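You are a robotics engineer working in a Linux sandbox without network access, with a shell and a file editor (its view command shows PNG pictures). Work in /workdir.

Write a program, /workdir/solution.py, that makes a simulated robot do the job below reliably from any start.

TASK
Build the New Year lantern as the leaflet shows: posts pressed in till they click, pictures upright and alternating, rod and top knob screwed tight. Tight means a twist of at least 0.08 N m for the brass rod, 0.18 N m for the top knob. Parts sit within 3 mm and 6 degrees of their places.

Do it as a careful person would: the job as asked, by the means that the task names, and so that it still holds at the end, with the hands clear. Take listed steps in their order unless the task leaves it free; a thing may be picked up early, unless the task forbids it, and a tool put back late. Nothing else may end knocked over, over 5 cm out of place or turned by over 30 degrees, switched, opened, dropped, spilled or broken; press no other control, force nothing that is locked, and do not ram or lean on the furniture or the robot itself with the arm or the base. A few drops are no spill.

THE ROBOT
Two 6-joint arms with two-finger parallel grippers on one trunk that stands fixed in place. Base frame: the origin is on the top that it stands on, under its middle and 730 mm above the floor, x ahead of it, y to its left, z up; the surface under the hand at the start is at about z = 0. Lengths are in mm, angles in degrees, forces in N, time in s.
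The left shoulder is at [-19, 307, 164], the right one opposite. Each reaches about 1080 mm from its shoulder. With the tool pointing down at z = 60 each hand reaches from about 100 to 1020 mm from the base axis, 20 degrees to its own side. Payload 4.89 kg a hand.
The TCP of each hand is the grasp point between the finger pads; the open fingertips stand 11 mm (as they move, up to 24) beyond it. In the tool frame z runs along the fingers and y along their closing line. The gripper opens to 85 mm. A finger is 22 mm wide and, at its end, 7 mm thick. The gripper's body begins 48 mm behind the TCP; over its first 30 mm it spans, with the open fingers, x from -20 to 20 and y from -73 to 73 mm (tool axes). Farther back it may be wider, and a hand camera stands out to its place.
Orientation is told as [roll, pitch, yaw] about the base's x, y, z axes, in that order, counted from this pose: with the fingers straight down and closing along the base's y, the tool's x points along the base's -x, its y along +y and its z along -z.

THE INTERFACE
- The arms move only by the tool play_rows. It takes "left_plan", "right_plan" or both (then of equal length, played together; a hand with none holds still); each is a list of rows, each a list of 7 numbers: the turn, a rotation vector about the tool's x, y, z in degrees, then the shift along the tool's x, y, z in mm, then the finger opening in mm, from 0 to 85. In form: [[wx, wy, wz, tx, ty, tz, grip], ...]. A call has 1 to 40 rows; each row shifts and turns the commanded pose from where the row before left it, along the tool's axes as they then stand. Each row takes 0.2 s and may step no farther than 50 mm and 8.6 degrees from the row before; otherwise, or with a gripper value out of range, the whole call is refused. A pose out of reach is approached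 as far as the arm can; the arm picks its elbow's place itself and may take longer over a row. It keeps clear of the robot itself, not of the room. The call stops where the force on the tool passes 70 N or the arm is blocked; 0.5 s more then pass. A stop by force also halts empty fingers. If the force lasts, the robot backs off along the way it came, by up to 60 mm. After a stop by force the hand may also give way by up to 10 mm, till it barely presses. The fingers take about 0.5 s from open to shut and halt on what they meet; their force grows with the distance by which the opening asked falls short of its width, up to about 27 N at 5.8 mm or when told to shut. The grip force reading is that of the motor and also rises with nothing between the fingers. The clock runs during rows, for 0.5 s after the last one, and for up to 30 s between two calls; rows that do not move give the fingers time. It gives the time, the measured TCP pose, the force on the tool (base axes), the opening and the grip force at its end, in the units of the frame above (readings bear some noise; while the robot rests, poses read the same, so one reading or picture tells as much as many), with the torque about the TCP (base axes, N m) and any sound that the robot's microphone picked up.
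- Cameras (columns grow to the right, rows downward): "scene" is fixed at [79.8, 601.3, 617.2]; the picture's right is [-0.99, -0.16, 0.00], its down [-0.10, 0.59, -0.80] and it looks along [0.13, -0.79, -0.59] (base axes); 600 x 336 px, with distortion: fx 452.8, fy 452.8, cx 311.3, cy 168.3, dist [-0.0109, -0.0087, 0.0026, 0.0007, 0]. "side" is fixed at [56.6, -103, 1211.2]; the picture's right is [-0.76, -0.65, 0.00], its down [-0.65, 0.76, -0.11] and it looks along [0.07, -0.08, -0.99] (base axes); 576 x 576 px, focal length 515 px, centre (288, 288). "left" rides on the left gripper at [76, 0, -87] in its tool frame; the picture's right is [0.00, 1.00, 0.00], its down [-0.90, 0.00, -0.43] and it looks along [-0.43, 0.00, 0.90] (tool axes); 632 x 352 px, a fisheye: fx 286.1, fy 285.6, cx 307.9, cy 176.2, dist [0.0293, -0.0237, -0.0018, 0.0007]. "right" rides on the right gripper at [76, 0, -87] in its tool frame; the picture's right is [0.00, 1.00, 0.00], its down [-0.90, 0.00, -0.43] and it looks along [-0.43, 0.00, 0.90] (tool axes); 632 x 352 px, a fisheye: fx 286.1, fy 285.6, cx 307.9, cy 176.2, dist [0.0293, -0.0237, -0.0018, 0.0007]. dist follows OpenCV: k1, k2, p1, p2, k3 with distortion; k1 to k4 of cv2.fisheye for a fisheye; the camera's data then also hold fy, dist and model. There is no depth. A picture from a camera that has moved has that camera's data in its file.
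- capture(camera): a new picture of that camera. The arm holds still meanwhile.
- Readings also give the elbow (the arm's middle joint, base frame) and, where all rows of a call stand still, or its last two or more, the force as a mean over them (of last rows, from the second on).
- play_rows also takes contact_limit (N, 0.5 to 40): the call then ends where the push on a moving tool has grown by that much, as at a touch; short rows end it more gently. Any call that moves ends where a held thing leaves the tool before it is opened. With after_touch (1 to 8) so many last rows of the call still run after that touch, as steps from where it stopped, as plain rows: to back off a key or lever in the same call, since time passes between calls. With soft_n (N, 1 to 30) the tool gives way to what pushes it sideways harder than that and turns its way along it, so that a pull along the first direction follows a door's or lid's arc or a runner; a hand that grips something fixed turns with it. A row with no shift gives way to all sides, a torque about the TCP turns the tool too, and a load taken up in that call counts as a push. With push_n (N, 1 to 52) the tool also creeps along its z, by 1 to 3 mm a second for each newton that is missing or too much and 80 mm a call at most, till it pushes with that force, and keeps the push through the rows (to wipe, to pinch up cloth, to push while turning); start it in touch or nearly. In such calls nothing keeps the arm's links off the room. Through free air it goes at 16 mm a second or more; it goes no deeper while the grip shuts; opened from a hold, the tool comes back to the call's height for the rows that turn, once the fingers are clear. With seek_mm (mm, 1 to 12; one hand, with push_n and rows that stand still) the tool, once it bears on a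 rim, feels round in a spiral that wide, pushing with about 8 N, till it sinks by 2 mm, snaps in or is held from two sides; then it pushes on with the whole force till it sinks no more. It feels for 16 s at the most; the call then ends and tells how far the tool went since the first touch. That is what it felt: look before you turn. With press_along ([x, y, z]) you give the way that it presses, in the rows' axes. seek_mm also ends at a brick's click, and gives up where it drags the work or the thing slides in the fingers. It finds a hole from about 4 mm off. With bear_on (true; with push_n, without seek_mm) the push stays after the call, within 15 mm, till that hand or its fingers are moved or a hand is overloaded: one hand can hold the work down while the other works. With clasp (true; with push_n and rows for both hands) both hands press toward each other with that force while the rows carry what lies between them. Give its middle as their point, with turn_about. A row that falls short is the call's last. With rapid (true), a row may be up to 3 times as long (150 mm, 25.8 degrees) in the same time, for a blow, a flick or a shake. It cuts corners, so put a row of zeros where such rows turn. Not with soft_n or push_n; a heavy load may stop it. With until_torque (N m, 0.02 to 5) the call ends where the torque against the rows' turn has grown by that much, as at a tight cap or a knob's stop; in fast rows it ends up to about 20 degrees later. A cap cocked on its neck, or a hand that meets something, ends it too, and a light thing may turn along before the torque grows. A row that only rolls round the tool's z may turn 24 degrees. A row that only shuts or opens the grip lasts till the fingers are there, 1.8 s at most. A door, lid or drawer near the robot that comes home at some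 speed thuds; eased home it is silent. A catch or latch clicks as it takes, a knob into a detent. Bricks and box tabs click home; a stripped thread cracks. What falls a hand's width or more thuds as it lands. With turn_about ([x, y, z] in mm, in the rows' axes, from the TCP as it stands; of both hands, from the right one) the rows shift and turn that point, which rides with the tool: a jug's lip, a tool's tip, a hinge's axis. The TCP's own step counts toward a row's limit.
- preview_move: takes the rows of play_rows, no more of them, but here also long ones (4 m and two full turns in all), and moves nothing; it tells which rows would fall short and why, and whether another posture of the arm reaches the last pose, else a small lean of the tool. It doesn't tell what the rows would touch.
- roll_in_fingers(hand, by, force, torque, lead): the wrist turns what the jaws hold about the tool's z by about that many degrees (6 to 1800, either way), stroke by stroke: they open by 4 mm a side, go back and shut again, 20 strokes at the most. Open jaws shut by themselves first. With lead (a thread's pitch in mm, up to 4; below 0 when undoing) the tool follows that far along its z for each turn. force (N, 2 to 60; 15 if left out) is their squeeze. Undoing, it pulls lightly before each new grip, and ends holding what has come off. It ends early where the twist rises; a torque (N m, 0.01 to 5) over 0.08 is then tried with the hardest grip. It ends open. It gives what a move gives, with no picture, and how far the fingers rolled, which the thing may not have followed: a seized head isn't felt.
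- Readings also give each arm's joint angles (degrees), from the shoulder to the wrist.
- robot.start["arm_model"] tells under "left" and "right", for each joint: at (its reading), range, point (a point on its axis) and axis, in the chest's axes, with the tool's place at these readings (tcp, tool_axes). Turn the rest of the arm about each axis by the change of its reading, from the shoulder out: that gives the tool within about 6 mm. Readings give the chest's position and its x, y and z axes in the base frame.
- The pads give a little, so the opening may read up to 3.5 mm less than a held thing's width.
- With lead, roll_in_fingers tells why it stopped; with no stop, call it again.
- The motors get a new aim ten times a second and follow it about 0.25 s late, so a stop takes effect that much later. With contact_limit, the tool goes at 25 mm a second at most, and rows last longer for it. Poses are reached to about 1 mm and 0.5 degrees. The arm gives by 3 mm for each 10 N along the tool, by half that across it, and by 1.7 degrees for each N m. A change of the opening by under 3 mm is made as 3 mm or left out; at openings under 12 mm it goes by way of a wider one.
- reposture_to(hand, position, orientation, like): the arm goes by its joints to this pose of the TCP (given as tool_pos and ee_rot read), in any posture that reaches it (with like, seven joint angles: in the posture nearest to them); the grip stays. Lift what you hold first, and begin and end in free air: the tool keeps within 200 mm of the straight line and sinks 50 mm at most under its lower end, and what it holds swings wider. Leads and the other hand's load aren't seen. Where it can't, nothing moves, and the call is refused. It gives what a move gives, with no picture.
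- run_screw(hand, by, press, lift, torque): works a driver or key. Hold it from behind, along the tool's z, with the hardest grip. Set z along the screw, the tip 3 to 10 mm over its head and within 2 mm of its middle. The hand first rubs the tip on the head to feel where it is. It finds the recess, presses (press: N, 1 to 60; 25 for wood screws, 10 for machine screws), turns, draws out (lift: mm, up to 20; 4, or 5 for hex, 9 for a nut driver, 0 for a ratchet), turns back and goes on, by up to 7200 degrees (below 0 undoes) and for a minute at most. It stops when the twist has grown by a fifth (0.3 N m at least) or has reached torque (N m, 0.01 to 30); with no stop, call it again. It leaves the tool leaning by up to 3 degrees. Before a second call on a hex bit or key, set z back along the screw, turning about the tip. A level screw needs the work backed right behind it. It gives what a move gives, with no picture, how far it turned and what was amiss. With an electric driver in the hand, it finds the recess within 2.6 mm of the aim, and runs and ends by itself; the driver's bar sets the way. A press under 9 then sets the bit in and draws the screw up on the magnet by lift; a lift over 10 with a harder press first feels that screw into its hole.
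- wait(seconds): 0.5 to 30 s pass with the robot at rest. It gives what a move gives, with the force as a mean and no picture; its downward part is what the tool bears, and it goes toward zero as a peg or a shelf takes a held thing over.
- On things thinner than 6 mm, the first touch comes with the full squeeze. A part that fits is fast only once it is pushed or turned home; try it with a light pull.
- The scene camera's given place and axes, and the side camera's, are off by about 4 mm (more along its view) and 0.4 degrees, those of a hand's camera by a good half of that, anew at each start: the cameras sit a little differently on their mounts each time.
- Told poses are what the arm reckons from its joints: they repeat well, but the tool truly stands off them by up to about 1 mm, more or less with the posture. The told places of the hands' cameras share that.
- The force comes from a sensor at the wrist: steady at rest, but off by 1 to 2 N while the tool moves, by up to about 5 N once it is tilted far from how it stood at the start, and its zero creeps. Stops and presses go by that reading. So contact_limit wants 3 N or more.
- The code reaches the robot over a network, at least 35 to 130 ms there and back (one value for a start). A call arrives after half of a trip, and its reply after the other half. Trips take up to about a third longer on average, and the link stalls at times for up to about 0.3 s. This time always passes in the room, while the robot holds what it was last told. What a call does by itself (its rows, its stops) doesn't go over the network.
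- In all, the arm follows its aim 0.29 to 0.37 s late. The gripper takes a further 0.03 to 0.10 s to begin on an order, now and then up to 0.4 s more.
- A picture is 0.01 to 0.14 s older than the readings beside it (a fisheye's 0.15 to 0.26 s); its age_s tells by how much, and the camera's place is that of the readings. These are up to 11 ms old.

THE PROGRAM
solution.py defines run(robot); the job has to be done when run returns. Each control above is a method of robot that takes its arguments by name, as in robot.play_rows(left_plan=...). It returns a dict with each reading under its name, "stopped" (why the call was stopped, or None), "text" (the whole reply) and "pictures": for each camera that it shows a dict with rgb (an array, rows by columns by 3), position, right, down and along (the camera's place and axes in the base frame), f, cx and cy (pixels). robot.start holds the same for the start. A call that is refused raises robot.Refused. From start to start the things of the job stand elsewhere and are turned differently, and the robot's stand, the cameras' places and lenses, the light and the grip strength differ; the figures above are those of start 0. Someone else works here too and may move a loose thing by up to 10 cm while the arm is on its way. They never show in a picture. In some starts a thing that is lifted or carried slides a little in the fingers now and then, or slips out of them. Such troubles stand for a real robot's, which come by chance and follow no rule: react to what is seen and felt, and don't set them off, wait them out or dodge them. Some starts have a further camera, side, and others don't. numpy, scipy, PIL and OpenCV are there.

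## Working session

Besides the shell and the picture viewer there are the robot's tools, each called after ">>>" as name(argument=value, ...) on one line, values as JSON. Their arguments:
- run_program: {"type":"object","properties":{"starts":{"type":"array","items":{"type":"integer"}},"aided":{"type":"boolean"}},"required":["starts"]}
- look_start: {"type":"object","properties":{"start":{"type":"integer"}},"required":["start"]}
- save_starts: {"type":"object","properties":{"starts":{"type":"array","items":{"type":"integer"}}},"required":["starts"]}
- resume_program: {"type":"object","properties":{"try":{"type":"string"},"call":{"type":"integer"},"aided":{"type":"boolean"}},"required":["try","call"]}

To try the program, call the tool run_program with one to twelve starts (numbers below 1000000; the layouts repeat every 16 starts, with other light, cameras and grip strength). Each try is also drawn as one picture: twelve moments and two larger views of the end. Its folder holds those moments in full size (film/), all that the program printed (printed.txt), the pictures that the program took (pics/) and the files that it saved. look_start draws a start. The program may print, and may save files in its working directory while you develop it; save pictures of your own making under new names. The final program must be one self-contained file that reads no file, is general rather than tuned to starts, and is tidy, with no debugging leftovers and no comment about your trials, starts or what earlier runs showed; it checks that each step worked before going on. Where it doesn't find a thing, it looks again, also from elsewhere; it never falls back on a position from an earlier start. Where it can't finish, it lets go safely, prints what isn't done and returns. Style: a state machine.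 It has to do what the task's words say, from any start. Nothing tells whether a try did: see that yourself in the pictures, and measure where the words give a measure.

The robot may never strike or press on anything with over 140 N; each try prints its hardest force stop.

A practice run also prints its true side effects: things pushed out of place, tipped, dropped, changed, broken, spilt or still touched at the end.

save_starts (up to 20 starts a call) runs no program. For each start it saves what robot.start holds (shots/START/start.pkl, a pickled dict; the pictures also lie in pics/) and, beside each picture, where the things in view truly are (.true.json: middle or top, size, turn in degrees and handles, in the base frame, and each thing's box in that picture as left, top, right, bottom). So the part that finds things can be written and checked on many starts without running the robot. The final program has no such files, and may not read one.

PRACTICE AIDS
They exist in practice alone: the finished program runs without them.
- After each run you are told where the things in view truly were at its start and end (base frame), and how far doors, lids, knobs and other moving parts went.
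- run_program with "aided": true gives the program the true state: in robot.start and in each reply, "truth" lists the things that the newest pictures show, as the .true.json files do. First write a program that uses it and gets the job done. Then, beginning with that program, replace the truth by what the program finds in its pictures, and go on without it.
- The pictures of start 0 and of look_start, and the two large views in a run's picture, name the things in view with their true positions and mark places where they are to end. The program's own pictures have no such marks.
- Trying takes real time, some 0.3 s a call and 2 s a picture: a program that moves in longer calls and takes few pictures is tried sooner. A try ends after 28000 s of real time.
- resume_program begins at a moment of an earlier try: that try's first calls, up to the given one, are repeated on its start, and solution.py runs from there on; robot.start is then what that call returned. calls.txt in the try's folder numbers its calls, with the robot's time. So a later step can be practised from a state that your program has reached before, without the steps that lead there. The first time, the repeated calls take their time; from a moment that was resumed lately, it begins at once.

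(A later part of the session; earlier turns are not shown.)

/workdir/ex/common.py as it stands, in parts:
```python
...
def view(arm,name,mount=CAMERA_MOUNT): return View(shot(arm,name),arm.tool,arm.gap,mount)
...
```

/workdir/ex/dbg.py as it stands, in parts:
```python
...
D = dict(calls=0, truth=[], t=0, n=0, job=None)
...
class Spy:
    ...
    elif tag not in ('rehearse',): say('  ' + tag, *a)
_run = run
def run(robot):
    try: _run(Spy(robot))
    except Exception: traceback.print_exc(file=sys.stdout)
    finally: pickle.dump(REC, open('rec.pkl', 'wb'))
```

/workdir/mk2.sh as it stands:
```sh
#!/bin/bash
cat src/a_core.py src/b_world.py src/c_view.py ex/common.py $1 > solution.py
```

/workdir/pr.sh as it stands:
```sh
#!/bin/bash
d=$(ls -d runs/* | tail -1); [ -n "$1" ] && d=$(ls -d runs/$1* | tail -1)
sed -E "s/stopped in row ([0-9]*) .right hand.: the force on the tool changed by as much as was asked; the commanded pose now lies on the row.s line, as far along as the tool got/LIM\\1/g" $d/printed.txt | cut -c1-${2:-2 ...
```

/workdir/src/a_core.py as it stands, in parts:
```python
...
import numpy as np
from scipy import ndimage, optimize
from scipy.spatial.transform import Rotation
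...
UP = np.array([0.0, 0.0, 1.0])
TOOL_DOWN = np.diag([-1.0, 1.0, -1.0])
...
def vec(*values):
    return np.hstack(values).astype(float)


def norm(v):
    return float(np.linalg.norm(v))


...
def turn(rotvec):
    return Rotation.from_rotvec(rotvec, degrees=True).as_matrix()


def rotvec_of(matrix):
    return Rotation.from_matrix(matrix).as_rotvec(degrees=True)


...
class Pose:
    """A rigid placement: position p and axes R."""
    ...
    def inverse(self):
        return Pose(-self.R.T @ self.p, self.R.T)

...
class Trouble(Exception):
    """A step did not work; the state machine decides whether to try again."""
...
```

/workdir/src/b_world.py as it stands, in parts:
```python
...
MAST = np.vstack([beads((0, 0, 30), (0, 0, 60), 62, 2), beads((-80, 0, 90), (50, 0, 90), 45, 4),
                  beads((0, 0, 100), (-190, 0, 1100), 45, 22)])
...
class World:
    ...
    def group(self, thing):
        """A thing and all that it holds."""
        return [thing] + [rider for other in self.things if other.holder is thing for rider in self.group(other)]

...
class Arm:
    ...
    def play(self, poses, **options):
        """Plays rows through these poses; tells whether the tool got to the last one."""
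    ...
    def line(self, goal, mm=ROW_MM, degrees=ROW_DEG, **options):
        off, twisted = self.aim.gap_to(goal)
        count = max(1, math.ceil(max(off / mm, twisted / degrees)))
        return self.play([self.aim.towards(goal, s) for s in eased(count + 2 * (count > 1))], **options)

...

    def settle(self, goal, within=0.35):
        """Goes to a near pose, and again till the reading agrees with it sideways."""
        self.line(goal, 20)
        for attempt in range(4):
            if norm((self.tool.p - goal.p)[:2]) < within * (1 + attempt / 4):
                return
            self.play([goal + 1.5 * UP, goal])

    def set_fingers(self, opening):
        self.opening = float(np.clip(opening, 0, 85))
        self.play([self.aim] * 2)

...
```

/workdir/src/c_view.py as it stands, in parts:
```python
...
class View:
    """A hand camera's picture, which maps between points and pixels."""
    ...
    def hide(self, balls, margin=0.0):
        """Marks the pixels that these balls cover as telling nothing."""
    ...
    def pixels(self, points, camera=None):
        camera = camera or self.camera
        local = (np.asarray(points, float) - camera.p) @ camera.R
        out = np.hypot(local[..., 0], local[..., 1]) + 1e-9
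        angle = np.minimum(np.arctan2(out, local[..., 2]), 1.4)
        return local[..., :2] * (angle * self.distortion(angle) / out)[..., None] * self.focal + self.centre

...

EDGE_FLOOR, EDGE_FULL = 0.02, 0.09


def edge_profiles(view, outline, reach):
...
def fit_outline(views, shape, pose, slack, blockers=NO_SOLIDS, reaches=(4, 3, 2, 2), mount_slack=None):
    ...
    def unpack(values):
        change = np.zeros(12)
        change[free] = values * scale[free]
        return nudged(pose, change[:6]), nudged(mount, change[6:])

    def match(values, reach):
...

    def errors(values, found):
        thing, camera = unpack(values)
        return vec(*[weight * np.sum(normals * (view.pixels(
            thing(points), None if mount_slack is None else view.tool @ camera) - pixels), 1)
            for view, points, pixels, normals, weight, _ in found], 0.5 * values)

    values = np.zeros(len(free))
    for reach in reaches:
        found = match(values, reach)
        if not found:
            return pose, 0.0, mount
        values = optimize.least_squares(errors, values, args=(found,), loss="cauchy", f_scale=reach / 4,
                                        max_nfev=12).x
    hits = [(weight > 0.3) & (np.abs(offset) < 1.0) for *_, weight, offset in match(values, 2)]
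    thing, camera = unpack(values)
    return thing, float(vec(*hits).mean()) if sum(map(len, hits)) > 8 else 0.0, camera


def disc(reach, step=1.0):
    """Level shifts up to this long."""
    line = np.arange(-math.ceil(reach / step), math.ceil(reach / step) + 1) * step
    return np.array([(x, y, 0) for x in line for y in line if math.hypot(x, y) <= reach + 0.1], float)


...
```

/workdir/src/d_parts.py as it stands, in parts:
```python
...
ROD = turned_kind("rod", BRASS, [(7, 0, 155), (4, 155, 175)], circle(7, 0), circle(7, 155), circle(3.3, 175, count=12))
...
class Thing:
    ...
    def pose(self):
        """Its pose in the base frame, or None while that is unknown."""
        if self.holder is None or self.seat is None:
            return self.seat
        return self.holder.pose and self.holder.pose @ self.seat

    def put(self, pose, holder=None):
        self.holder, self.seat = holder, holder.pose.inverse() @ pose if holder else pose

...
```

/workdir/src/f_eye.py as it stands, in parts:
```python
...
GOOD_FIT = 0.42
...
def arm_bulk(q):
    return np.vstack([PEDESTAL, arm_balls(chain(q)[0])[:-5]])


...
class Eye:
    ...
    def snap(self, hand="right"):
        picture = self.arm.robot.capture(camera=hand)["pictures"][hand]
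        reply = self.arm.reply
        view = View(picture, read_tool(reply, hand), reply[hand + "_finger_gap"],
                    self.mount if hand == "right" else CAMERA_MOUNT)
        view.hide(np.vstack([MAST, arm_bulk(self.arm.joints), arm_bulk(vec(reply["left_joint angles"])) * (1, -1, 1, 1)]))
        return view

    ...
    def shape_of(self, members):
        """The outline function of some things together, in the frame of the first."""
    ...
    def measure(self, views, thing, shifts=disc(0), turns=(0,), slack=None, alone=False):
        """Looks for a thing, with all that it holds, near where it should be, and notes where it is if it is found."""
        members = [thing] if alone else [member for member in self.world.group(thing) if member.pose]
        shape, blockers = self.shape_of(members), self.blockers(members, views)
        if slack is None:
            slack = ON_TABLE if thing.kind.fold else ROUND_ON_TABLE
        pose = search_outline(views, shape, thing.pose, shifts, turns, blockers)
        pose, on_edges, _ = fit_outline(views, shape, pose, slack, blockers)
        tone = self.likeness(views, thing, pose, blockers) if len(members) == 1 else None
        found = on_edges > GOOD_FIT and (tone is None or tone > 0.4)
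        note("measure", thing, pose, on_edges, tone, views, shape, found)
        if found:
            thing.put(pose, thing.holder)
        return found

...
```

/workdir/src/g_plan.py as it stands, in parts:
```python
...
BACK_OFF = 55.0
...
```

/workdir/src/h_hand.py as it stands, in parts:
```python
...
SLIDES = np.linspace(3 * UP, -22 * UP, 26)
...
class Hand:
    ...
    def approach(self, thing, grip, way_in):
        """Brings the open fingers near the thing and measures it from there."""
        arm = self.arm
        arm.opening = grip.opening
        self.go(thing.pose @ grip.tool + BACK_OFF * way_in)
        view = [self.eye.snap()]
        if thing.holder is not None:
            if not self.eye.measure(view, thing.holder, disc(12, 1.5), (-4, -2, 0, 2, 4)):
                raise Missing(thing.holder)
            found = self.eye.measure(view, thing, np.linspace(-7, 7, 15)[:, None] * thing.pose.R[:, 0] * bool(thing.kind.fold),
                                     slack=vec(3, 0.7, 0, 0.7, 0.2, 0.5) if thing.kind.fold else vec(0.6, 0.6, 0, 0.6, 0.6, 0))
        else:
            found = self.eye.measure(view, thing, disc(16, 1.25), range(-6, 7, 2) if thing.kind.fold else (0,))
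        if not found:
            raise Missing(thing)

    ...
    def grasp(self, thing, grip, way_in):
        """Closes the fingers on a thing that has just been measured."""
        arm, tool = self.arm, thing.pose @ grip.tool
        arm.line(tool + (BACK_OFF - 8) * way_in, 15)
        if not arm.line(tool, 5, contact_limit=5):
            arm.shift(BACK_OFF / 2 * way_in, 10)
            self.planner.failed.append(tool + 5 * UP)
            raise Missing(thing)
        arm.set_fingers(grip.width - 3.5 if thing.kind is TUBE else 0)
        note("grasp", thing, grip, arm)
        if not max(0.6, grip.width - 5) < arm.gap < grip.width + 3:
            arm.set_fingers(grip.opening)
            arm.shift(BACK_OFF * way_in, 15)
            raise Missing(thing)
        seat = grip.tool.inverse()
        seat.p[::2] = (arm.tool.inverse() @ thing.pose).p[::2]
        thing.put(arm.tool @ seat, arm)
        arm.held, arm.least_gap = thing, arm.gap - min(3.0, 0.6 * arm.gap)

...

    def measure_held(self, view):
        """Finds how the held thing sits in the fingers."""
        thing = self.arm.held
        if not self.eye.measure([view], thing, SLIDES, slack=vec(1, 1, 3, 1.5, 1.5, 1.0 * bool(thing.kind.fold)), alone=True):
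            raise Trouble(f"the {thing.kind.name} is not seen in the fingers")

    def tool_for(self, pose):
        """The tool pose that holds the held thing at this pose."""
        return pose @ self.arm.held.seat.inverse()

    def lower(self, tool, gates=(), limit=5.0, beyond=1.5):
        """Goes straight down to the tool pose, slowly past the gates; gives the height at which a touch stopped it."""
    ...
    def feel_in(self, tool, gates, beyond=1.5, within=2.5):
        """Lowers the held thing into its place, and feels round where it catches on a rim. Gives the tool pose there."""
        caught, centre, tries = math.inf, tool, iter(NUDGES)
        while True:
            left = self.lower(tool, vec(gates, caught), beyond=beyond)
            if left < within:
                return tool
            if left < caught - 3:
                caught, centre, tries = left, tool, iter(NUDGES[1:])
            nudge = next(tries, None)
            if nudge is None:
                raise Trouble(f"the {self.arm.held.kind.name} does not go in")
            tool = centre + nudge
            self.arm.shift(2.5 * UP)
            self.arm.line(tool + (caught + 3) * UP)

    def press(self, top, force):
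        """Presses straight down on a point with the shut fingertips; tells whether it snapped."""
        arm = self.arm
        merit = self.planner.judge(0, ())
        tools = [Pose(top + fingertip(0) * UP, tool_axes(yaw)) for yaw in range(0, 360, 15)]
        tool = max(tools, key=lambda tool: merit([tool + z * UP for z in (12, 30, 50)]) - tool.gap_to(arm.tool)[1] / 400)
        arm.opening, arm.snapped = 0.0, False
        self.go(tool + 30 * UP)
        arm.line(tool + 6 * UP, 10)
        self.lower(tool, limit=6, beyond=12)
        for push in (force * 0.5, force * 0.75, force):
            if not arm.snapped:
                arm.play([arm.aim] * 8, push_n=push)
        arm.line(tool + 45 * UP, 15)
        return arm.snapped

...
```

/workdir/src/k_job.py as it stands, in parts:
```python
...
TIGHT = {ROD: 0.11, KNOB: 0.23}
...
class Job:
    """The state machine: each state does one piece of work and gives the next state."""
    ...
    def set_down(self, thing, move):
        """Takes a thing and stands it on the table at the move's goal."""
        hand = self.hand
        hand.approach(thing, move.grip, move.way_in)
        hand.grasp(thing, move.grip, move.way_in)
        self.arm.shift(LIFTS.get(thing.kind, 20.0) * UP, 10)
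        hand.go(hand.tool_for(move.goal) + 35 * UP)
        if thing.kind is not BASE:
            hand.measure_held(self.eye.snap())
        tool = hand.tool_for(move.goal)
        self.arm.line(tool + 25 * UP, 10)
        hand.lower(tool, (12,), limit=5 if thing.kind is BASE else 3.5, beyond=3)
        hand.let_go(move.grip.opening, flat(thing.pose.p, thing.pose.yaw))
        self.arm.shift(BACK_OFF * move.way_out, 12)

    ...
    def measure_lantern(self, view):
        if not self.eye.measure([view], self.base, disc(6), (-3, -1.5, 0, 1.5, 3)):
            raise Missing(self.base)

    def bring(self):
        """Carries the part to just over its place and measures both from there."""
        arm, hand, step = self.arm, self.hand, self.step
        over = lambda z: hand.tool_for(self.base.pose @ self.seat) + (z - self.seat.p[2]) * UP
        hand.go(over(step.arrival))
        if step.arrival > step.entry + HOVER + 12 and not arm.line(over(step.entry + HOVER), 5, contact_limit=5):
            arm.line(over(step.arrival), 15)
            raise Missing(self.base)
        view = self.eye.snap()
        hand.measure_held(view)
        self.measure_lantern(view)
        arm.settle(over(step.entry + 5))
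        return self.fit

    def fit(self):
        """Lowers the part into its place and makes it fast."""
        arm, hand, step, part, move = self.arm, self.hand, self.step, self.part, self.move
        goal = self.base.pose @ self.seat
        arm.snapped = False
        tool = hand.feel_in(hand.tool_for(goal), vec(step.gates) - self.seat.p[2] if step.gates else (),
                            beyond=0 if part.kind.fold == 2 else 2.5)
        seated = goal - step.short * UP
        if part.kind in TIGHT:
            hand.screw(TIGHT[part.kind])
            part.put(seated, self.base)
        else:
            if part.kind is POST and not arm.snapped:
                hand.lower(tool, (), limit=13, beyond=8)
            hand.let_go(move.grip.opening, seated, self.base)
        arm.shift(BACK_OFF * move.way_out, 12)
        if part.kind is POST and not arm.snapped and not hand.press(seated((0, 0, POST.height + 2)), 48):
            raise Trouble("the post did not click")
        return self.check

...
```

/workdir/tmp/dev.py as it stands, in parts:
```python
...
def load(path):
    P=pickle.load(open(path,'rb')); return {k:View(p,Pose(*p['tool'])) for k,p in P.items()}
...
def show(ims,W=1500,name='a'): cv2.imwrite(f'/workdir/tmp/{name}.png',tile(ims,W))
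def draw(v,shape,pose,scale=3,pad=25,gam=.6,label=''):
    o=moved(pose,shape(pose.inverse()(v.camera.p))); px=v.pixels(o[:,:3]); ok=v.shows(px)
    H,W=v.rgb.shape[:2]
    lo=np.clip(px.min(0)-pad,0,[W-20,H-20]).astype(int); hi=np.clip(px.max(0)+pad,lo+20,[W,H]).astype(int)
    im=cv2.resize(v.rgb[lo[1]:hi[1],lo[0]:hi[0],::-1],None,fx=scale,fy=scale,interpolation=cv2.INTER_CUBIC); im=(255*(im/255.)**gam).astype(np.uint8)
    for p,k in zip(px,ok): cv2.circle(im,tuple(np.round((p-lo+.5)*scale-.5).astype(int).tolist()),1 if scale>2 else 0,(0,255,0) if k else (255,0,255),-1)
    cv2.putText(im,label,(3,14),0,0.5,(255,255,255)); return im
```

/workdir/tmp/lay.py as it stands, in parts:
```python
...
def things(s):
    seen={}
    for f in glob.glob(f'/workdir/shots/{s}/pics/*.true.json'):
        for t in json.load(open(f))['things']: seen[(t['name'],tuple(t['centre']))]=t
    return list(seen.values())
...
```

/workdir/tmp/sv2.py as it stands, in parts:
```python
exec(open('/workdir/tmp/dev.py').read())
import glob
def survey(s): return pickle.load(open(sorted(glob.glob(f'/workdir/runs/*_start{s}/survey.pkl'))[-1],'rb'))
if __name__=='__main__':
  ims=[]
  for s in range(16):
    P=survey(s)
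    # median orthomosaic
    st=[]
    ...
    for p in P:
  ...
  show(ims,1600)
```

```bash
cd /workdir; ./pr.sh | head -32; cat > tmp/rr.py <<'E'
exec(open('/workdir/tmp/off.py').read())
import json
def rundir(r): return sorted(glob.glob(f'/workdir/runs/{r}*'))[-1]
def recs(r): return pickle.load(open(rundir(r)+'/rec.pkl','rb'))
def restore(rec):
    class F: start=pickle.load(open('/workdir/shots/2/start.pkl','rb'))
    job=Job(F); W=job.world
    e=Rotation.from_matrix(rec['tool'][1]@TOOL_DOWN).as_euler('xyz',degrees=True)
    job.arm.reply=dict(F.start,**{'right_tool_pos':rec['tool'][0],'right_ee_rot':e,'right_joint angles':rec['q'],'right_finger_gap':rec['gap']}); job.arm.aim=job.arm.tool; job.arm.opening=rec['opening']
    for t,(h,s) in zip(W.things,rec['things']):
        t.holder=None if h is None else job.arm if h=='arm' else W.things[h]; t.seat=s and Pose(*s)
        if h=='arm': job.arm.held=t
    W.clutter,W.fixed,job.table_edge=rec['clutter'],rec['fixed'],rec['edge']; job.built=[W.things[k] for k in rec['built']]; job.rack_home=rec['home'] and Pose(*rec['home']); job.eye.mount=Pose(*rec['mount'])
    return job
def picture(r,n,hand='right'):
    f=f'{rundir(r)}/pics/{n:03d}_{hand}'; j=json.load(open(f+'.json')); j['rgb']=cv2.imread(f+'.png')[...,::-1].copy(); return j
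def recview(r,rec):
    v=View(picture(r,rec['pic']),Pose(*rec['tool']),rec['gap'],Pose(*rec['mount'])); v.hide(np.vstack([MAST,arm_bulk(rec['q'])])); return v
def overlay(r,rec,scale=2,alone=None,**k):
    job=restore(rec); th=job.world.things[rec['thing']]; v=recview(r,rec)
    mem=[th] if (rec['tone'] is not None if alone is None else alone) else [m for m in job.world.group(th) if m.pose]
    return draw(v,job.eye.shape_of(mem),Pose(*rec['pose']),scale,label=f"{rec['pic']} {th.kind.name} {rec['q_edges']:.2f}",**k)
if sys.argv[0].endswith('rr.py'):
    r=sys.argv[1]; want=set(map(int,sys.argv[2:]))
    show([overlay(r,x) for x in recs(r) if x['thing'] is not None and x['pic'] in want],1600)
E
cat runs/027_start2/pics/054_right.json; python tmp/rr.py 027 54 60
```

```text
[0 0s] wake cpu 0
[8 8s] survey cpu 1
[26 62s]   stock roof 414,-658 0.60; crown 474,-150 0.84; base 358,-442 0.78; rack 274,-182 0.35; stand 242,-690 0.42; shade 146,-238 0.63; light 366,-874 0.54; jade  158,-602 0.57; top k 30,-854 0.71
[26 62s] clear_rack cpu 30
[26 62s] place_base cpu 30
[26 62s]   site [ 420. -468.    0.] 0.86
[28 97s]   see base ok q 0.62 tone 0.83 moved [-0.5 -0.8  0. ] 0.0 err [ 0.3 -0.9 -0.5] yaw 0 tilt 0.0/0
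[31 104s]   grasp base gap 7.7 F [-2.8  1.1  0.2] off [-0.1  0.4  0.2]
[35 112s]   stop: stopped in row 18 (right hand): LIM F [-1.   0.2 -3.1] p [ 418.  -471.2   54.8]
[35 112s]   lower [ 0.4 -0.5 -0.1] F [-1.   0.2 -3.1]
[37 115s] calibrate cpu 59
[39 117s]   see base ok q 0.72 tone 0.91 moved [0.9 0.7 0. ] 0.1 err [ 0.3  0.1 -0.5] yaw 1 tilt 0.0/0
[52 146s]   calibrate q 0.87 mount [ 0.5 -0.5  1.8] [ 1. -1.  5.] err [ 0.   0.1 -0.5] yaw -0 tilt 0.0/0
[52 146s] next_step cpu 60
[52 146s]   move rod [ 243.7 -753.1    5. ] z [  0.   0. -10.] to [ 421.  -467.9   34. ] z [  0.   0. -10.] merit 0.86
[52 146s] fetch cpu 61
[54 151s]   see stand ok q 0.53 tone None moved [-0.2  1.   0. ] -0.7 
[54 151s]   see rod ok q 0.84 tone 0.97 moved [ 9.6 -0.3  0. ] -0.0 err [ 4.1 -0.5  0.3] yaw 0 tilt 3.4/0
[57 157s]   grasp rod gap 14.1 F [-0.4  0.1  0.5] off [-0.1 -0.3 -0.1]
[58 159s] bring cpu 61
[60 165s]   see rod ok q 0.88 tone 0.91 moved [-2.4  1.2 -2.8] 0.0 err [-2.1  1.1 -2.8] yaw 0 tilt 2.2/3
[60 165s]   see base ok q 0.95 tone 0.93 moved [-0.6  0.6  0. ] -0.1 err [-0.6  0.8 -0.5] yaw -0 tilt 0.0/0
[61 167s] fit cpu 61
[62 169s]   stop: stopped in row 7 (right hand): LIM F [0.  0.2 0.8] p [ 427.1 -470.7  179.5]
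[62 169s]   lower [-0.3  0.3  0.1] F [0.  0.2 0.8]
[63 188s]   screw the grip shut on nothing [ 426.7 -470.3  175.9] t: 187.8 left_tool_pos: [47.5, 260.0, 689.6] left_ee_rot: [-0.1, -0.1, -28.1] left_contact_force: [-0.6, -0.5, -0.7] left_mean force: [-0.33, -0.73, -0.63] left
[64 190s]   screw the jaws are shut, and hold nothing [ 426.7 -470.3  175.9] t: 190.1 left_tool_pos: [47.5, 260.0, 689.6] left_ee_rot: [-0.1, -0.1, -28.1] left_contact_force: [-0.2, -0.6, -0.4] left_mean force: [-0.33, -0.73, -0.63] left
[65 192s]   screw the jaws are shut, and hold nothing [ 426.7 -470.3  175.9] t: 192.2 left_tool_pos: [47.5, 260.0, 689.6] left_ee_rot: [-0.1, -0.1, -28.1] left_contact_force: [-0.5, -0.5, -0.6] left_mean force: [-0.37, -0.74, -0.61] left
[66 194s]   screw the jaws are shut, and hold nothing [ 426.7 -470.3  175.9] t: 194.4 left_tool_pos: [47.5, 260.0, 689.6] left_ee_rot: [-0.1, -0.1, -28.1] left_contact_force: [-0.5, -0.8, -0.5] left_mean force: [-0.34, -0.76, -0.62] left
[67 197s]   screw the jaws are shut, and hold nothing [ 426.7 -470.3  175.9] t: 196.6 left_tool_pos: [47.5, 260.0, 689.6] left_ee_rot: [-0.1, -0.1, -28.1] left_contact_force: [-0.2, -0.8, -0.5] left_mean force: [-0.31, -0.79, -0.62] left
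Traceback (most recent call last):
  File "solution.py", line 1850, in runcat: runs/027_start2/pics/054_right.json: No such file or directory
Traceback (most recent call last):
  File "/workdir/tmp/rr.py", line 25, in <module>
    show([overlay(r,x) for x in recs(r) if x['thing'] is not None and x['pic'] in want],1600)
          ~~~~~~~^^^^^
  File "/workdir/tmp/rr.py", line 20, in overlay
    job=restore(rec); th=job.world.things[rec['thing']]; v=recview(r,rec)
                                                           ~~~~~~~^^^^^^^
  File "/workdir/tmp/rr.py", line 18, in recview
    v=View(picture(r,rec['pic']),Pose(*rec['tool']),rec['gap'],Pose(*rec['mount'])); v.hide(np.vstack([MAST,arm_bulk(rec['q'])])); return v
           ~~~~~~~^^^^^^^^^^^^^^
  File "/workdir/tmp/rr.py", line 16, in picture
    f=f'{rundir(r)}/pics/{n:03d}_{hand}'; j=json.load(open(f+'.json')); j['rgb']=cv2.imread(f+'.png')[...,::-1].copy(); return j
                                                      ~~~~^^^^^^^^^^^
FileNotFoundError: [Errno 2] No such file or directory: '/workdir/runs/027_start2/pics/054_right.json'
```

View /workdir/tmp/a.png

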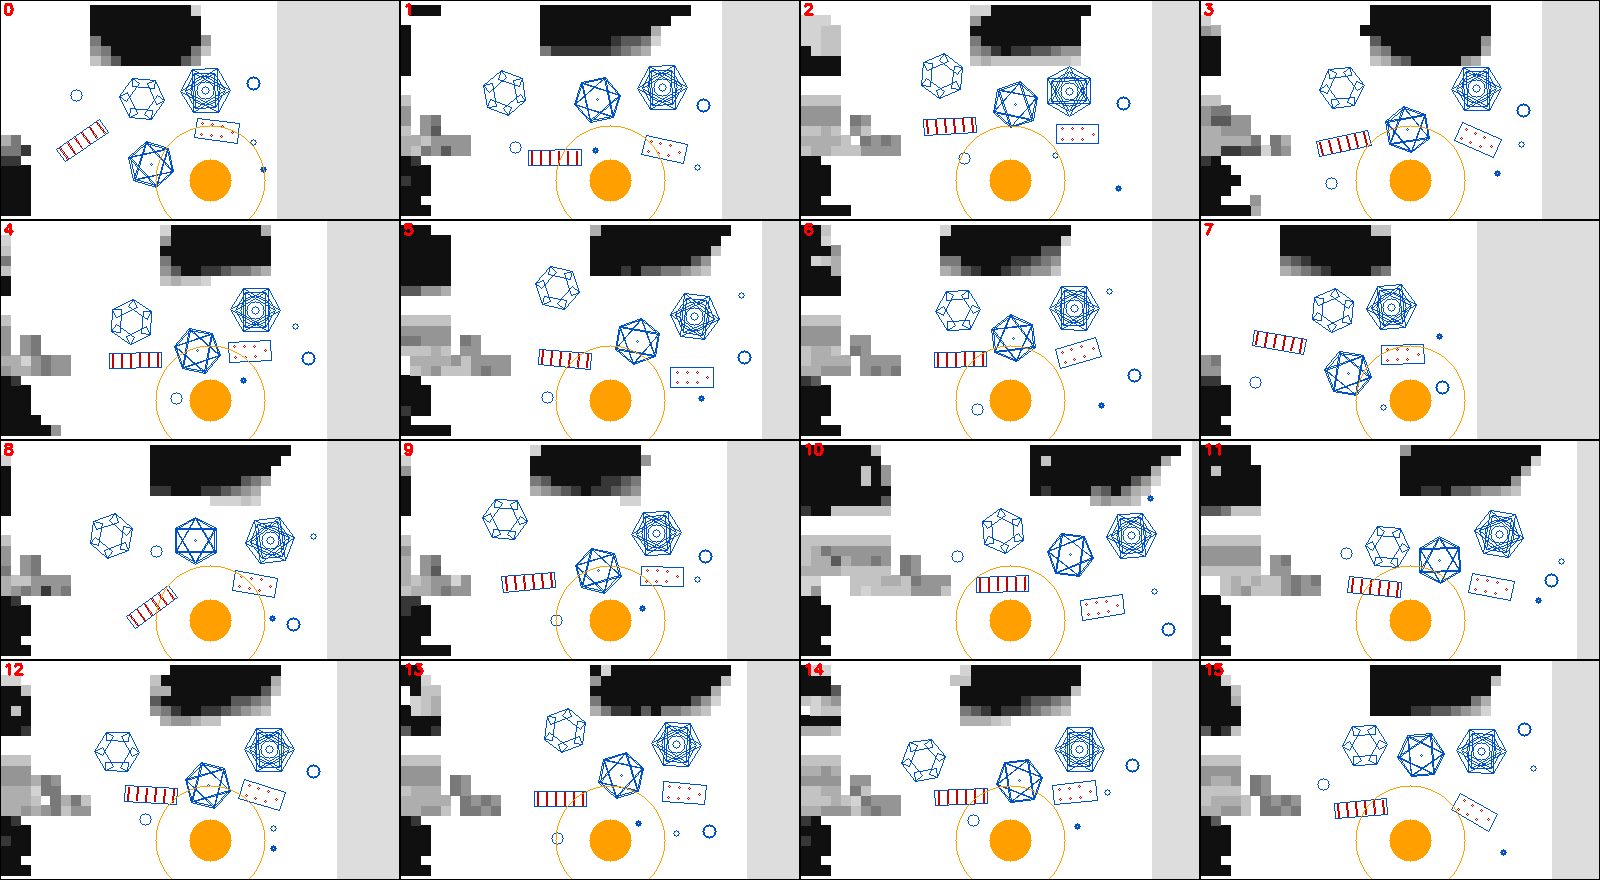

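```bash
cd /workdir && ls runs/027_start2 runs/027_start2/pics | tr '\n' ' '; sed -n 50,62p runs/027_start2/calls.txt; cat runs/027_start2/pics/$(ls runs/027_start2/pics | tail -2 | head -1) | head -c 900
```

```text
runs/027_start2: calls.txt film film.png pics printed.txt rec.pkl solution.py  runs/027_start2/pics: 000_left.json 000_left.png 000_right.json 000_right.png 000_scene.json 000_scene.png 000_side.json 000_side.png 003_left.json 003_left.png 005_left.json 005_left.png 008_left.json 008_left.png 011_right.json 011_right.png 014_right.json 014_right.png 016_right.json 016_right.png 019_right.json 019_right.png 022_right.json 022_right.png 024_right.json 024_right.png 027_right.json 027_right.png 029_right.json 029_right.png 032_right.json 032_right.png 035_right.json 035_right.png 049_right.json 049_right.png 051_right.json 051_right.png 055_right.json 055_right.png 057_right.json 057_right.png 060_right.json 060_right.png 062_right.json 062_right.png 065_right.json 065_right.png 067_right.json 067_right.png 075_right.json 075_right.png 50 141.5 s capture
51 145.9 s play_rows
52 146.0 s capture
53 151.2 s play_rows
54 151.3 s capture
55 152.4 s play_rows
56 155.5 s play_rows
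57 156.8 s play_rows
58 158.7 s play_rows
59 164.9 s play_rows
60 165.0 s capture
61 166.6 s play_rows
62 168.7 s play_rows
{"position": [354.4, -434.1, 298.4], "right": [0.4517, 0.8922, -0.0019], "down": [0.804, -0.406, 0.4344], "along": [0.3868, -0.1977, -0.9007], "f": 286.1, "cx": 307.9, "cy": 176.2, "fy": 285.6, "dist": [0.0293, -0.0237, -0.0018, 0.0007], "model": "fisheye", "age_s": 0.201}
```

```bash
cd /workdir && python - <<'E'
p='tmp/rr.py'; s=open(p).read()
s=s.replace("""    f=f'{rundir(r)}/pics/{n:03d}_{hand}';""","""    caps=[int(l.split()[0]) for l in open(rundir(r)+'/calls.txt') if 'capture' in l]; fs=sorted((f[:-4] for f in glob.glob(rundir(r)+'/pics/*.png') if '/000_' not in f),key=lambda f:int(f.split('/')[-1].split('_')[0]))
    f=fs[caps.index(n)];""")
open(p,'w').write(s)
E
python tmp/rr.py 027 54 60
```

```text
(no output)
```

View /workdir/tmp/a.png

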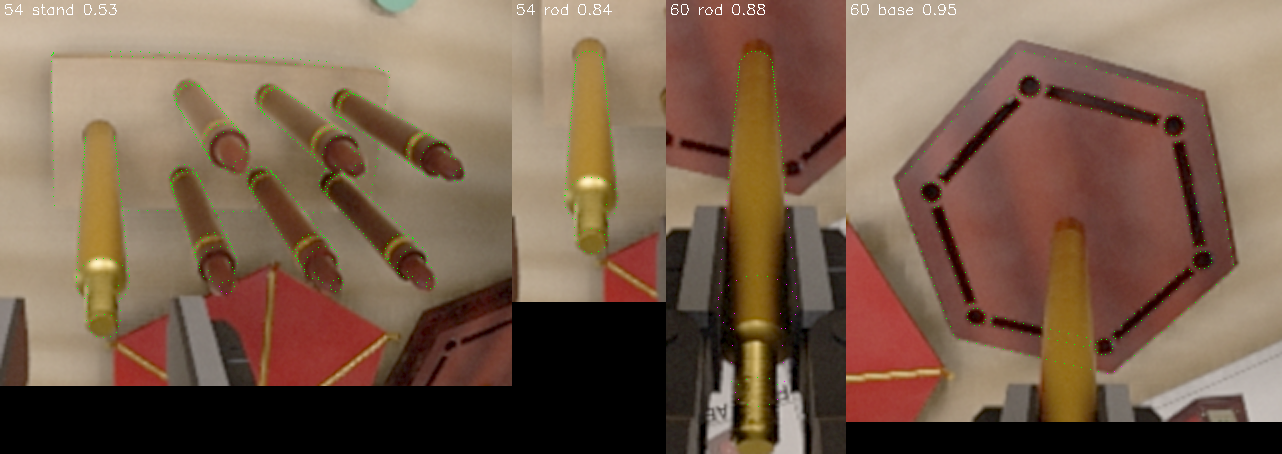

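```bash
cd /workdir && python - <<'E'
p='src/c_view.py'; s=open(p).read()
old=s[s.index("    def errors(values, found):"):s.index("    hits = [(weight > 0.3)")]
new='''    def errors(values, found):
        thing, camera = unpack(values)
        return vec(*[np.sum(normals * (view.pixels(thing(points), None if mount_slack is None else view.tool @ camera)
                                       - pixels), 1) for view, points, pixels, normals, *_ in found])

    values, unity = np.zeros(len(free)), np.eye(len(free))
    for reach in reaches if len(free) else ():
        found = match(values, reach)
        if not found:
            return pose, 0.0, mount
        trust = vec(*[weight ** 2 * min(1, INDEPENDENT_EDGES / len(weight)) for *_, weight, _ in found])
        error = errors(values, found)
        slopes = np.stack([(errors(values + 0.01 * step, found) - error) / 0.01 for step in unity], 1)
        step = np.zeros(len(free))
        for spread in reach * vec(1, 0.6, 0.4, 0.3, 0.25, 0.25):
            weighted = slopes.T * trust / (1 + ((error + slopes @ step) / spread) ** 2) / EDGE_ERROR ** 2
            step = -np.linalg.solve(weighted @ slopes + unity, weighted @ error + values)
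        values = values + step
'''
s=s.replace(old,new)
s=s.replace("EDGE_FLOOR, EDGE_FULL = 0.02, 0.09\n","EDGE_FLOOR, EDGE_FULL = 0.02, 0.09\nEDGE_ERROR, INDEPENDENT_EDGES = 0.35, 16\n")
open(p,'w').write(s)
p='src/a_core.py'; s=open(p).read()
s=s.replace("from scipy import ndimage, optimize","from scipy import ndimage")
open(p,'w').write(s)

p='src/h_hand.py'; s=open(p).read()
s=s.replace("""            found = self.eye.measure(view, thing, np.linspace(-7, 7, 15)[:, None] * thing.pose.R[:, 0] * bool(thing.kind.fold),
                                     slack=vec(3, 0.7, 0, 0.7, 0.2, 0.5) if thing.kind.fold else vec(0.6, 0.6, 0, 0.6, 0.6, 0))
""","""            play = bool(thing.kind.fold)
            found = self.eye.measure(view, thing, np.linspace(-7, 7, 15)[:, None] * thing.pose.R[:, 0] * play,
                                     slack=vec(3, 0.4, 0, 0.5, 0.1, 0.3) * play)
""")
s=s.replace("""        seat = grip.tool.inverse()
        seat.p[::2] = (arm.tool.inverse() @ thing.pose).p[::2]
        thing.put(arm.tool @ seat, arm)
""","""        meant, found = grip.tool.inverse(), arm.tool.inverse() @ thing.pose
        swivel = turn(rotvec_of(found.R @ meant.R.T) * (0, 1, 0))
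        thing.put(arm.tool @ Pose((found.p[0], meant.p[1], found.p[2]), swivel @ meant.R), arm)
""")
old=s[s.index("    def measure_held"):s.index("    def tool_for")]
new='''    def measure_held(self, view, gauged=False):
        """Finds how the held thing sits in the fingers: as it was taken, or slid down in them."""
        thing = self.arm.held
        taken, twist = thing.seat, 0.5 * bool(thing.kind.fold)
        slid = not gauged and self.eye.measure([view], thing, SLIDES, slack=vec(0.3, 0.3, 3, 0.2, 0.2, twist), alone=True)
        if not slid or norm(thing.seat.p - taken.p) < 2.5:
            thing.seat = taken
            if not self.eye.measure([view], thing, slack=vec(0.8, 0.8, 0.2, 0.3, 0.3, twist), alone=True):
                raise Trouble(f"the {thing.kind.name} is not seen in the fingers")

    def gauge(self, pose):
        """Touches the held thing down at a pose that lies on a known surface, which tells how far it hangs down."""
        arm, tool = self.arm, self.tool_for(pose)
        arm.line(tool + (arm.aim.p[2] - tool.p[2]) * UP, 10)
        above = arm.aim
        arm.held.put(arm.held.pose - self.lower(tool, limit=4, beyond=6) * UP, arm)
        arm.line(above, 10)

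'''
s=s.replace(old,new)
open(p,'w').write(s)
p='src/k_job.py'; s=open(p).read()
s=s.replace("""        self.measure_lantern(view)
        arm.settle""","""        self.measure_lantern(view)
        if step.kind is ROD:
            hand.gauge(self.base.pose @ self.seat - step.short * UP + 22 * arm.tool.R[:, 1])
            hand.measure_held(self.eye.snap(), gauged=True)
        arm.settle""")
s=s.replace("""beyond=0 if part.kind.fold == 2 else 2.5)""","""beyond=0 if part.kind.fold == 2 else 2.5, within=1.6 if part.kind in TIGHT else 2.5)""")
open(p,'w').write(s)
E
cat > tmp/t6.py <<'E'
exec(open('/workdir/tmp/rr.py').read())
R=recs('027')
def note(tag,*a):
    if tag=='measure': print(a[0].kind.name,np.round(a[1].p,2),round(a[1].yaw,2),round(a[1].tilt,2),round(a[2],2),a[3])
for x in R:
    if x['thing'] is None: continue
    job=restore(x); th=job.world.things[x['thing']]; v=recview('027',x); t=time.time()
    print(x['pic'],'old',np.round(x['pose'][0],2),round(x['q_edges'],2),end=' -> ')
    if th.holder is job.arm: job.hand.measure_held(v)
    else: job.eye.measure([v],th,disc(10,1.25),range(-4,5,2),slack=np.zeros(6) if th.holder else None)
# calibration
caps=[39,41,44,46,48,50,52]
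print([l for l in open(rundir('027')+'/calls.txt') if 'capture' in l][-11:])
E
python tmp/t6.py
```

```text
28 old [ 359.33 -442.91    0.  ] 0.62 -> base [ 359.34 -442.88    0.  ] 48.43 0.0 0.62 0.8342269384906492
39 old [ 421.33 -467.86    0.  ] 0.72 -> base [ 421.35 -467.84    0.  ] 48.49 0.0 0.72 0.908992128608974
54 old [ 243.21 -690.14    0.  ] 0.53 -> stand [ 243.19 -690.15    0.  ] -0.49 0.0 0.53 None
54 old [ 252.26 -752.4     5.  ] 0.84 -> rod [ 242.71 -752.14    5.  ] -4.46 0.0 0.5 0.8867185798784097
60 old [ 417.73 -466.67   66.8 ] 0.88 -> rod [ 419.91 -468.01   58.02] -26.9 0.09 0.76 0.9208346538589862
60 old [ 420.44 -467.24    0.  ] 0.95 -> base [ 420.43 -467.24    0.  ] 47.86 0.0 0.95 0.9346163195868333
['26 61.8 s capture\n', '28 97.2 s capture\n', '39 117.1 s capture\n', '41 120.7 s capture\n', '44 130.5 s capture\n', '46 134.2 s capture\n', '48 137.2 s capture\n', '50 141.5 s capture\n', '52 146.0 s capture\n', '54 151.3 s capture\n', '60 165.0 s capture\n']
```

```bash
cd /workdir && python - <<'E'
p='src/f_eye.py'; s=open(p).read()
s=s.replace("found = on_edges > GOOD_FIT and (tone is None or tone > 0.4)","found = on_edges > GOOD_FIT if tone is None else tone > 0.4 and on_edges > GOOD_FIT * (1.4 - tone)")
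open(p,'w').write(s)
p='ex/dbg.py'; s=open(p).read()
s=s.replace("""_run = run
def run(robot):
    try: _run(Spy(robot))
""","""_run = run
RESUME = None
def resume(robot):
    spy = Spy(robot); spy.start = dict(robot.start, pictures=robot.capture(camera='right')['pictures'])
    rec = [r for r in pickle.load(open(f'/workdir/runs/{RESUME[0]}/rec.pkl', 'rb')) if r['thing'] is None and r['calls'] == RESUME[1]][-1 if len(RESUME) < 3 else RESUME[2]]
    job = Job(spy); W = job.world; D['calls'] = RESUME[1] + 1
    for t, (h, s) in zip(W.things, rec['things']):
        t.holder = None if h is None else W.things[h]; t.seat = s and Pose(*s)
    W.clutter, W.fixed, job.table_edge = rec['clutter'], rec['fixed'], rec['edge']; job.built = [W.things[k] for k in rec['built']]
    job.rack_home = rec['home'] and Pose(*rec['home']); job.eye.mount = Pose(*rec['mount']); job.arm.opening = rec['opening']
    job.work(getattr(job, 'next_step' if rec['state'] == 'fetch' else rec['state']))
def run(robot):
    try: resume(robot) if RESUME else _run(Spy(robot))
""")
open(p,'w').write(s)
p='src/k_job.py'; s=open(p).read()
s=s[:s.index("\n\ndef run(robot):")]+'''
    def work(self, state):
        while state:
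            note("state", self, state)
            state = state()


def run(robot):
    job = Job(robot)
    job.work(job.wake)
'''
open(p,'w').write(s)
E
cat > mkr.sh <<'E'
#!/bin/bash
# mkr.sh [run call]
cat src/[a-z]_*.py ex/dbg.py > solution.py
[ -n "$1" ] && echo "RESUME = ('$(basename $(ls -d runs/$1* | tail -1))', $2)" >> solution.py
python -m py_compile solution.py; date
E
chmod +x mkr.sh; ./mkr.sh 027 52
```

```text
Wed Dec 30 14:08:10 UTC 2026
```

>>> resume_program(try="027_start2", call=52, aided=true)

```text
start 2: the program ran to its end; ended at 242 s after 73 calls; force stops 2, the hardest at 82 N; side effects: ln rod is still touched; picture: runs/028_start2/film.png
truly, at the start (base frame, mm): lantern base middle [359.0, -442.0, 19.0], turned -12.0 degrees; light ring middle [366.0, -871.0, 10.0], turned 89.0 degrees; shade tube middle [145.0, -237.0, 35.0], turned 46.0 degrees; lantern crown middle [475.0, -148.0, 5.0], turned -7.0 degrees; blossom pane middle [271.0, -91.0, 69.0], turned 3.0 degrees; blossom pane middle [273.0, -127.0, 69.0], turned 3.0 degrees; blossom pane middle [274.0, -162.0, 69.0], turned 3.0 degrees; bamboo pane middle [276.0, -198.0, 69.0], turned 3.0 degrees; bamboo pane middle [277.0, -234.0, 69.0], turned 3.0 degrees; bamboo pane middle [279.0, -270.0, 69.0], turned 3.0 degrees; lantern roof middle [415.0, -657.0, 28.0], turned -180.0 degrees; jade ring middle [159.0, -602.0, 5.0], turned -76.0 degrees; brass rod middle [243.0, -752.0, 92.0], turned 180.0 degrees; lantern post middle [222.0, -630.0, 69.0], turned 180.0 degrees; lantern post middle [222.0, -670.0, 69.0], turned 180.0 degrees; lantern post middle [221.0, -710.0, 69.0], turned 180.0 degrees
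truly, at the end (base frame, mm): lantern base middle [412.0, -476.0, 19.0], turned -12.0 degrees; light ring middle [366.0, -871.0, 10.0], turned 89.0 degrees; shade tube middle [145.0, -237.0, 35.0], turned 46.0 degrees; lantern crown middle [475.0, -148.0, 5.0], turned -7.0 degrees; blossom pane middle [271.0, -91.0, 69.0], turned 3.0 degrees; blossom pane middle [273.0, -127.0, 69.0], turned 3.0 degrees; blossom pane middle [274.0, -162.0, 69.0], turned 3.0 degrees; bamboo pane middle [276.0, -198.0, 69.0], turned 3.0 degrees; bamboo pane middle [277.0, -234.0, 69.0], turned 3.0 degrees; bamboo pane middle [279.0, -270.0, 69.0], turned 3.0 degrees; lantern roof middle [415.0, -657.0, 28.0], turned -180.0 degrees; jade ring middle [159.0, -602.0, 5.0], turned -76.0 degrees; brass rod middle [423.0, -467.0, 114.0], turned 153.0 degrees; lantern post middle [222.0, -630.0, 69.0], turned 180.0 degrees; lantern post middle [222.0, -670.0, 69.0], turned 180.0 degrees; lantern post middle [221.0, -710.0, 69.0], turned 180.0 degrees
]
[95 208s]   stop: stopped in row 6 (right hand): LIM F [-0.2  0.5  0. ] p [ 421.4 -469.2  153. ]
[95 208s]   lower [ 0.1  0.3 19.7] F [-0.2  0.5  0. ]
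[98 211s]   stop: stopped in row 5 (right hand): LIM F [-0.3 -0.2  0.3] p [ 421.2 -467.4  152.9]
[98 211s]   lower [-0.3 -0.3 19.6] F [-0.3 -0.2  0.3]
[101 215s]   stop: stopped in row 6 (right hand): LIM F [ 0.3 -0.3  0.2] p [ 423.2 -469.2  152.6]
[101 215s]   lower [ 0.5  0.4 19.3] F [ 0.3 -0.3  0.2]
[104 218s]   stop: stopped in row 5 (right hand): LIM F [-0.4 -0.3  0.4] p [ 420.5 -468.3  153. ]
[104 218s]   lower [-0.2 -0.1 19.7] F [-0.4 -0.3  0.4]
[107 222s]   stop: stopped in row 6 (right hand): LIM F [-0.5  0.4  0.4] p [ 423.6 -468.6  152.9]
[107 222s]   lower [ 0.1 -0.2 19.6] F [-0.5  0.4  0.4]
[110 225s]   stop: stopped in row 5 (right hand): LIM F [-0.4 -0.4  0.3] p [ 422.  -466.7  152.8]
[110 225s]   lower [-0.3 -0.5 19.5] F [-0.4 -0.4  0.3]
[113 228s]   stop: stopped in row 5 (right hand): LIM F [0.1 0.6 0.7] p [ 422.2 -470.   152.7]
[113 228s]   lower [ 0.3  0.4 19.4] F [0.1 0.6 0.7]
[116 232s]   stop: stopped in row 6 (right hand): LIM F [-0.4  0.2  0.6] p [ 420.3 -466.8  152.6]
[116 232s]   lower [-0.1  0.3 19.3] F [-0.4  0.2  0.6]
[119 236s]   stop: stopped in row 6 (right hand): LIM F [-0.5  0.4  0.7] p [ 423.9 -469.7  152.8]
[119 236s]   lower [ 0.1 -0.1 19.5] F [-0.5  0.4  0.7]
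[122 239s]   stop: stopped in row 5 (right hand): LIM F [0.5 0.7 0.7] p [ 420.5 -469.3  153. ]
[122 239s]   lower [ 0.3 -0.1 19.7] F [0.5 0.7 0.7]
[125 242s]   stop: stopped in row 5 (right hand): LIM F [-0.5  0.3  1. ] p [ 423.7 -467.2  152.6]
[125 242s]   lower [-0.3  0.3 19.3] F [-0.5  0.3  1. ]
Traceback (most recent call last):
  File "solution.py", line 1884, in run
    try: resume(robot) if RESUME else _run(Spy(robot))
         ~~~~~~^^^^^^^
  File "solution.py", line 1882, in resume
    job.work(getattr(job, 'next_step' if rec['state'] == 'fetch' else rec['state']))
    ~~~~~~~~^^^^^^^^^^^^^^^^^^^^^^^^^^^^^^^^^^^^^^^^^^^^^^^^^^^^^^^^^^^^^^^^^^^^^^^^
  File "solution.py", line 1813, in work
    state = state()
  File "solution.py", line 1770, in fit
    tool = hand.feel_in(hand.tool_for(goal), vec(step.gates) - self.seat.p[2] if step.gates else (),
  File "solution.py", line 1433, in feel_in
    raise Trouble(f"the {self.arm.held.kind.name} does not go in")
<run_path>.Trouble: the rod does not go in
```

```bash
cd /workdir; ./pr.sh | head -32; head -60 runs/028_start2/calls.txt | tail -12
```

```text
[53 0s] next_step cpu 0
[53 0s]   move rod [ 243.7 -753.1    5. ] z [  0.   0. -10.] to [ 421.  -467.9   34. ] z [  0.   0. -10.] merit 0.86
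[53 0s] fetch cpu 1
[55 151s]   see stand ok q 0.51 tone None moved [-0.2  0.9  0. ] -1.1 
[55 151s]   see rod ok q 0.48 tone 0.88 moved [0. 0. 0.] 0.0 err [-0.7 -0.2  0.5] yaw 0 tilt 0.0/0
[58 157s]   grasp rod gap 14.1 F [-0.1  0.2  0.8] off [ 0.4 -0.4  0.3]
[59 159s] bring cpu 2
[61 165s]   see rod ok q 0.74 tone 0.79 moved [ 0.2  0.1 -0.9] -0.0 err [-0.9  0.6 -1. ] yaw 0 tilt 0.2/0
[61 165s]   see rod ok q 0.74 tone 0.79 moved [ 0.2  0.2 -0. ] -0.0 err [-1.2  0.8 -0.1] yaw 0 tilt 0.4/0
[61 165s]   see base ok q 0.95 tone 0.9 moved [-0.4  0.3  0. ] -0.0 err [-0.4  0.4 -0.5] yaw -0 tilt 0.0/0
[63 170s]   stop: stopped in row 14 (right hand): LIM F [0.1 0.2 0.2] p [ 431.8 -449.   169.7]
[63 170s]   lower [ 0.1 -0.1  0.3] F [0.1 0.2 0.2]
[65 172s]   see rod ok q 0.70 tone 0.92 moved [-0.1 -0.5 -0. ] -0.0 err [-1.3  1.1 44.4] yaw 0 tilt 0.2/0
[68 176s]   stop: stopped in row 2 (right hand): the force on the tool passed its limit at 82 N (the readings are from after the F [0.4 1.7 7.8] p [ 426.  -467.7  152.4]
[70 179s] fit cpu 2
[71 180s]   stop: stopped in row 2 (right hand): the force on the tool passed its limit at 78 N (the readings are from after the F [0.2 2.5 8.9] p [ 426.  -467.4  152.5]
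[71 180s]   lower [ 3.9  0.9 19.2] F [0.2 2.5 8.9]
[74 183s]   stop: stopped in row 6 (right hand): LIM F [0.4 1.2 0.5] p [ 422.6 -467.8  152.6]
[74 183s]   lower [-0.1  0.2 19.3] F [0.4 1.2 0.5]
[77 187s]   stop: stopped in row 6 (right hand): LIM F [1.2 2.  0.2] p [ 421.4 -468.2  152.8]
[77 187s]   lower [-0.1  0.4 19.5] F [1.2 2.  0.2]
[80 190s]   stop: stopped in row 6 (right hand): LIM F [0.1 0.5 0.8] p [ 421.6 -467.8  152.9]
[80 190s]   lower [-0.5 -0.2 19.6] F [0.1 0.5 0.8]
[83 194s]   stop: stopped in row 6 (right hand): LIM F [-0.5  0.4  0.4] p [ 422.2 -469.1  152.8]
[83 194s]   lower [ 0.1 -0.1 19.5] F [-0.5  0.4  0.4]
[86 197s]   stop: stopped in row 5 (right hand): LIM F [-0.3  0.   1.1] p [ 421.6 -468.   153. ]
[86 197s]   lower [ 0.1 -0.1 19.7] F [-0.3  0.   1.1]
[89 201s]   stop: stopped in row 5 (right hand): LIM F [-0.8  0.8  0.4] p [ 422.3 -468.3  152.8]
[89 201s]   lower [-0.4  0.4 19.5] F [-0.8  0.8  0.4]
[92 204s]   stop: stopped in row 5 (right hand): LIM F [0.2 0.2 0.5] p [ 422.8 -467.3  152.8]
[92 204s]   lower [-0.1 -0.1 19.5] F [0.2 0.2 0.5]
[95 208s]   stop: stopped in row 6 (right hand): LIM F [-0.2  0.5  0. ] p [ 421.4 -469.2  153. ]
49 141.4 s play_rows
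50 141.5 s capture
51 145.9 s play_rows
52 146.0 s capture
53 146.1 s capture
54 151.3 s play_rows
55 151.4 s capture
56 152.4 s play_rows
57 155.5 s play_rows
58 156.8 s play_rows
59 158.7 s play_rows
60 164.9 s play_rows
```

```bash
cd /workdir && python - <<'E'
p='src/h_hand.py'; s=open(p).read()
old=s[s.index("        arm.line(tool + (arm.aim.p[2] - tool.p[2]) * UP, 10)"):s.index("    def tool_for")]
s=s.replace(old,'''        arm.ease(tool + (arm.aim.p[2] - tool.p[2]) * UP)
        above = arm.aim
        self.lower(tool, limit=4, beyond=6)
        arm.held.put(arm.held.pose + (pose.p[2] - arm.held.pose.p[2]) * UP, arm)
        arm.line(above, 10)

''')
s=s.replace("self.arm.line(tool + (caught + 3) * UP)","self.arm.settle(tool + (caught + 3) * UP)")
s=s.replace("arm.line(tool + (BACK_OFF - 8) * way_in, 15)","arm.ease(tool + (BACK_OFF - 8) * way_in)")
s=s.replace("arm.line(tool + 6 * UP, 10)","arm.ease(tool + 6 * UP)")
open(p,'w').write(s)
p='src/b_world.py'; s=open(p).read()
old=s[s.index("    def settle"):s.index("    def set_fingers")]
s=s.replace(old,'''    def ease(self, goal):
        """Goes to a near pose slowly, and no farther than to a touch."""
        if not self.line(goal, 5, 2, contact_limit=7):
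            raise Trouble("something is in the way")

    def settle(self, goal, within=0.35):
        """Goes to a near pose, and again till the reading agrees with it sideways."""
        self.ease(goal)
        for attempt in range(4):
            if norm((self.tool.p - goal.p)[:2]) < within * (1 + attempt / 4):
                return
            self.play([goal + 1.5 * UP, goal])

''')
open(p,'w').write(s)
p='src/k_job.py'; s=open(p).read()
s=s.replace("self.arm.line(tool + 25 * UP, 10)","self.arm.ease(tool + 25 * UP)")
open(p,'w').write(s)
E
./mkr.sh 027 52
```

```text
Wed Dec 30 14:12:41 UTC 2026
```

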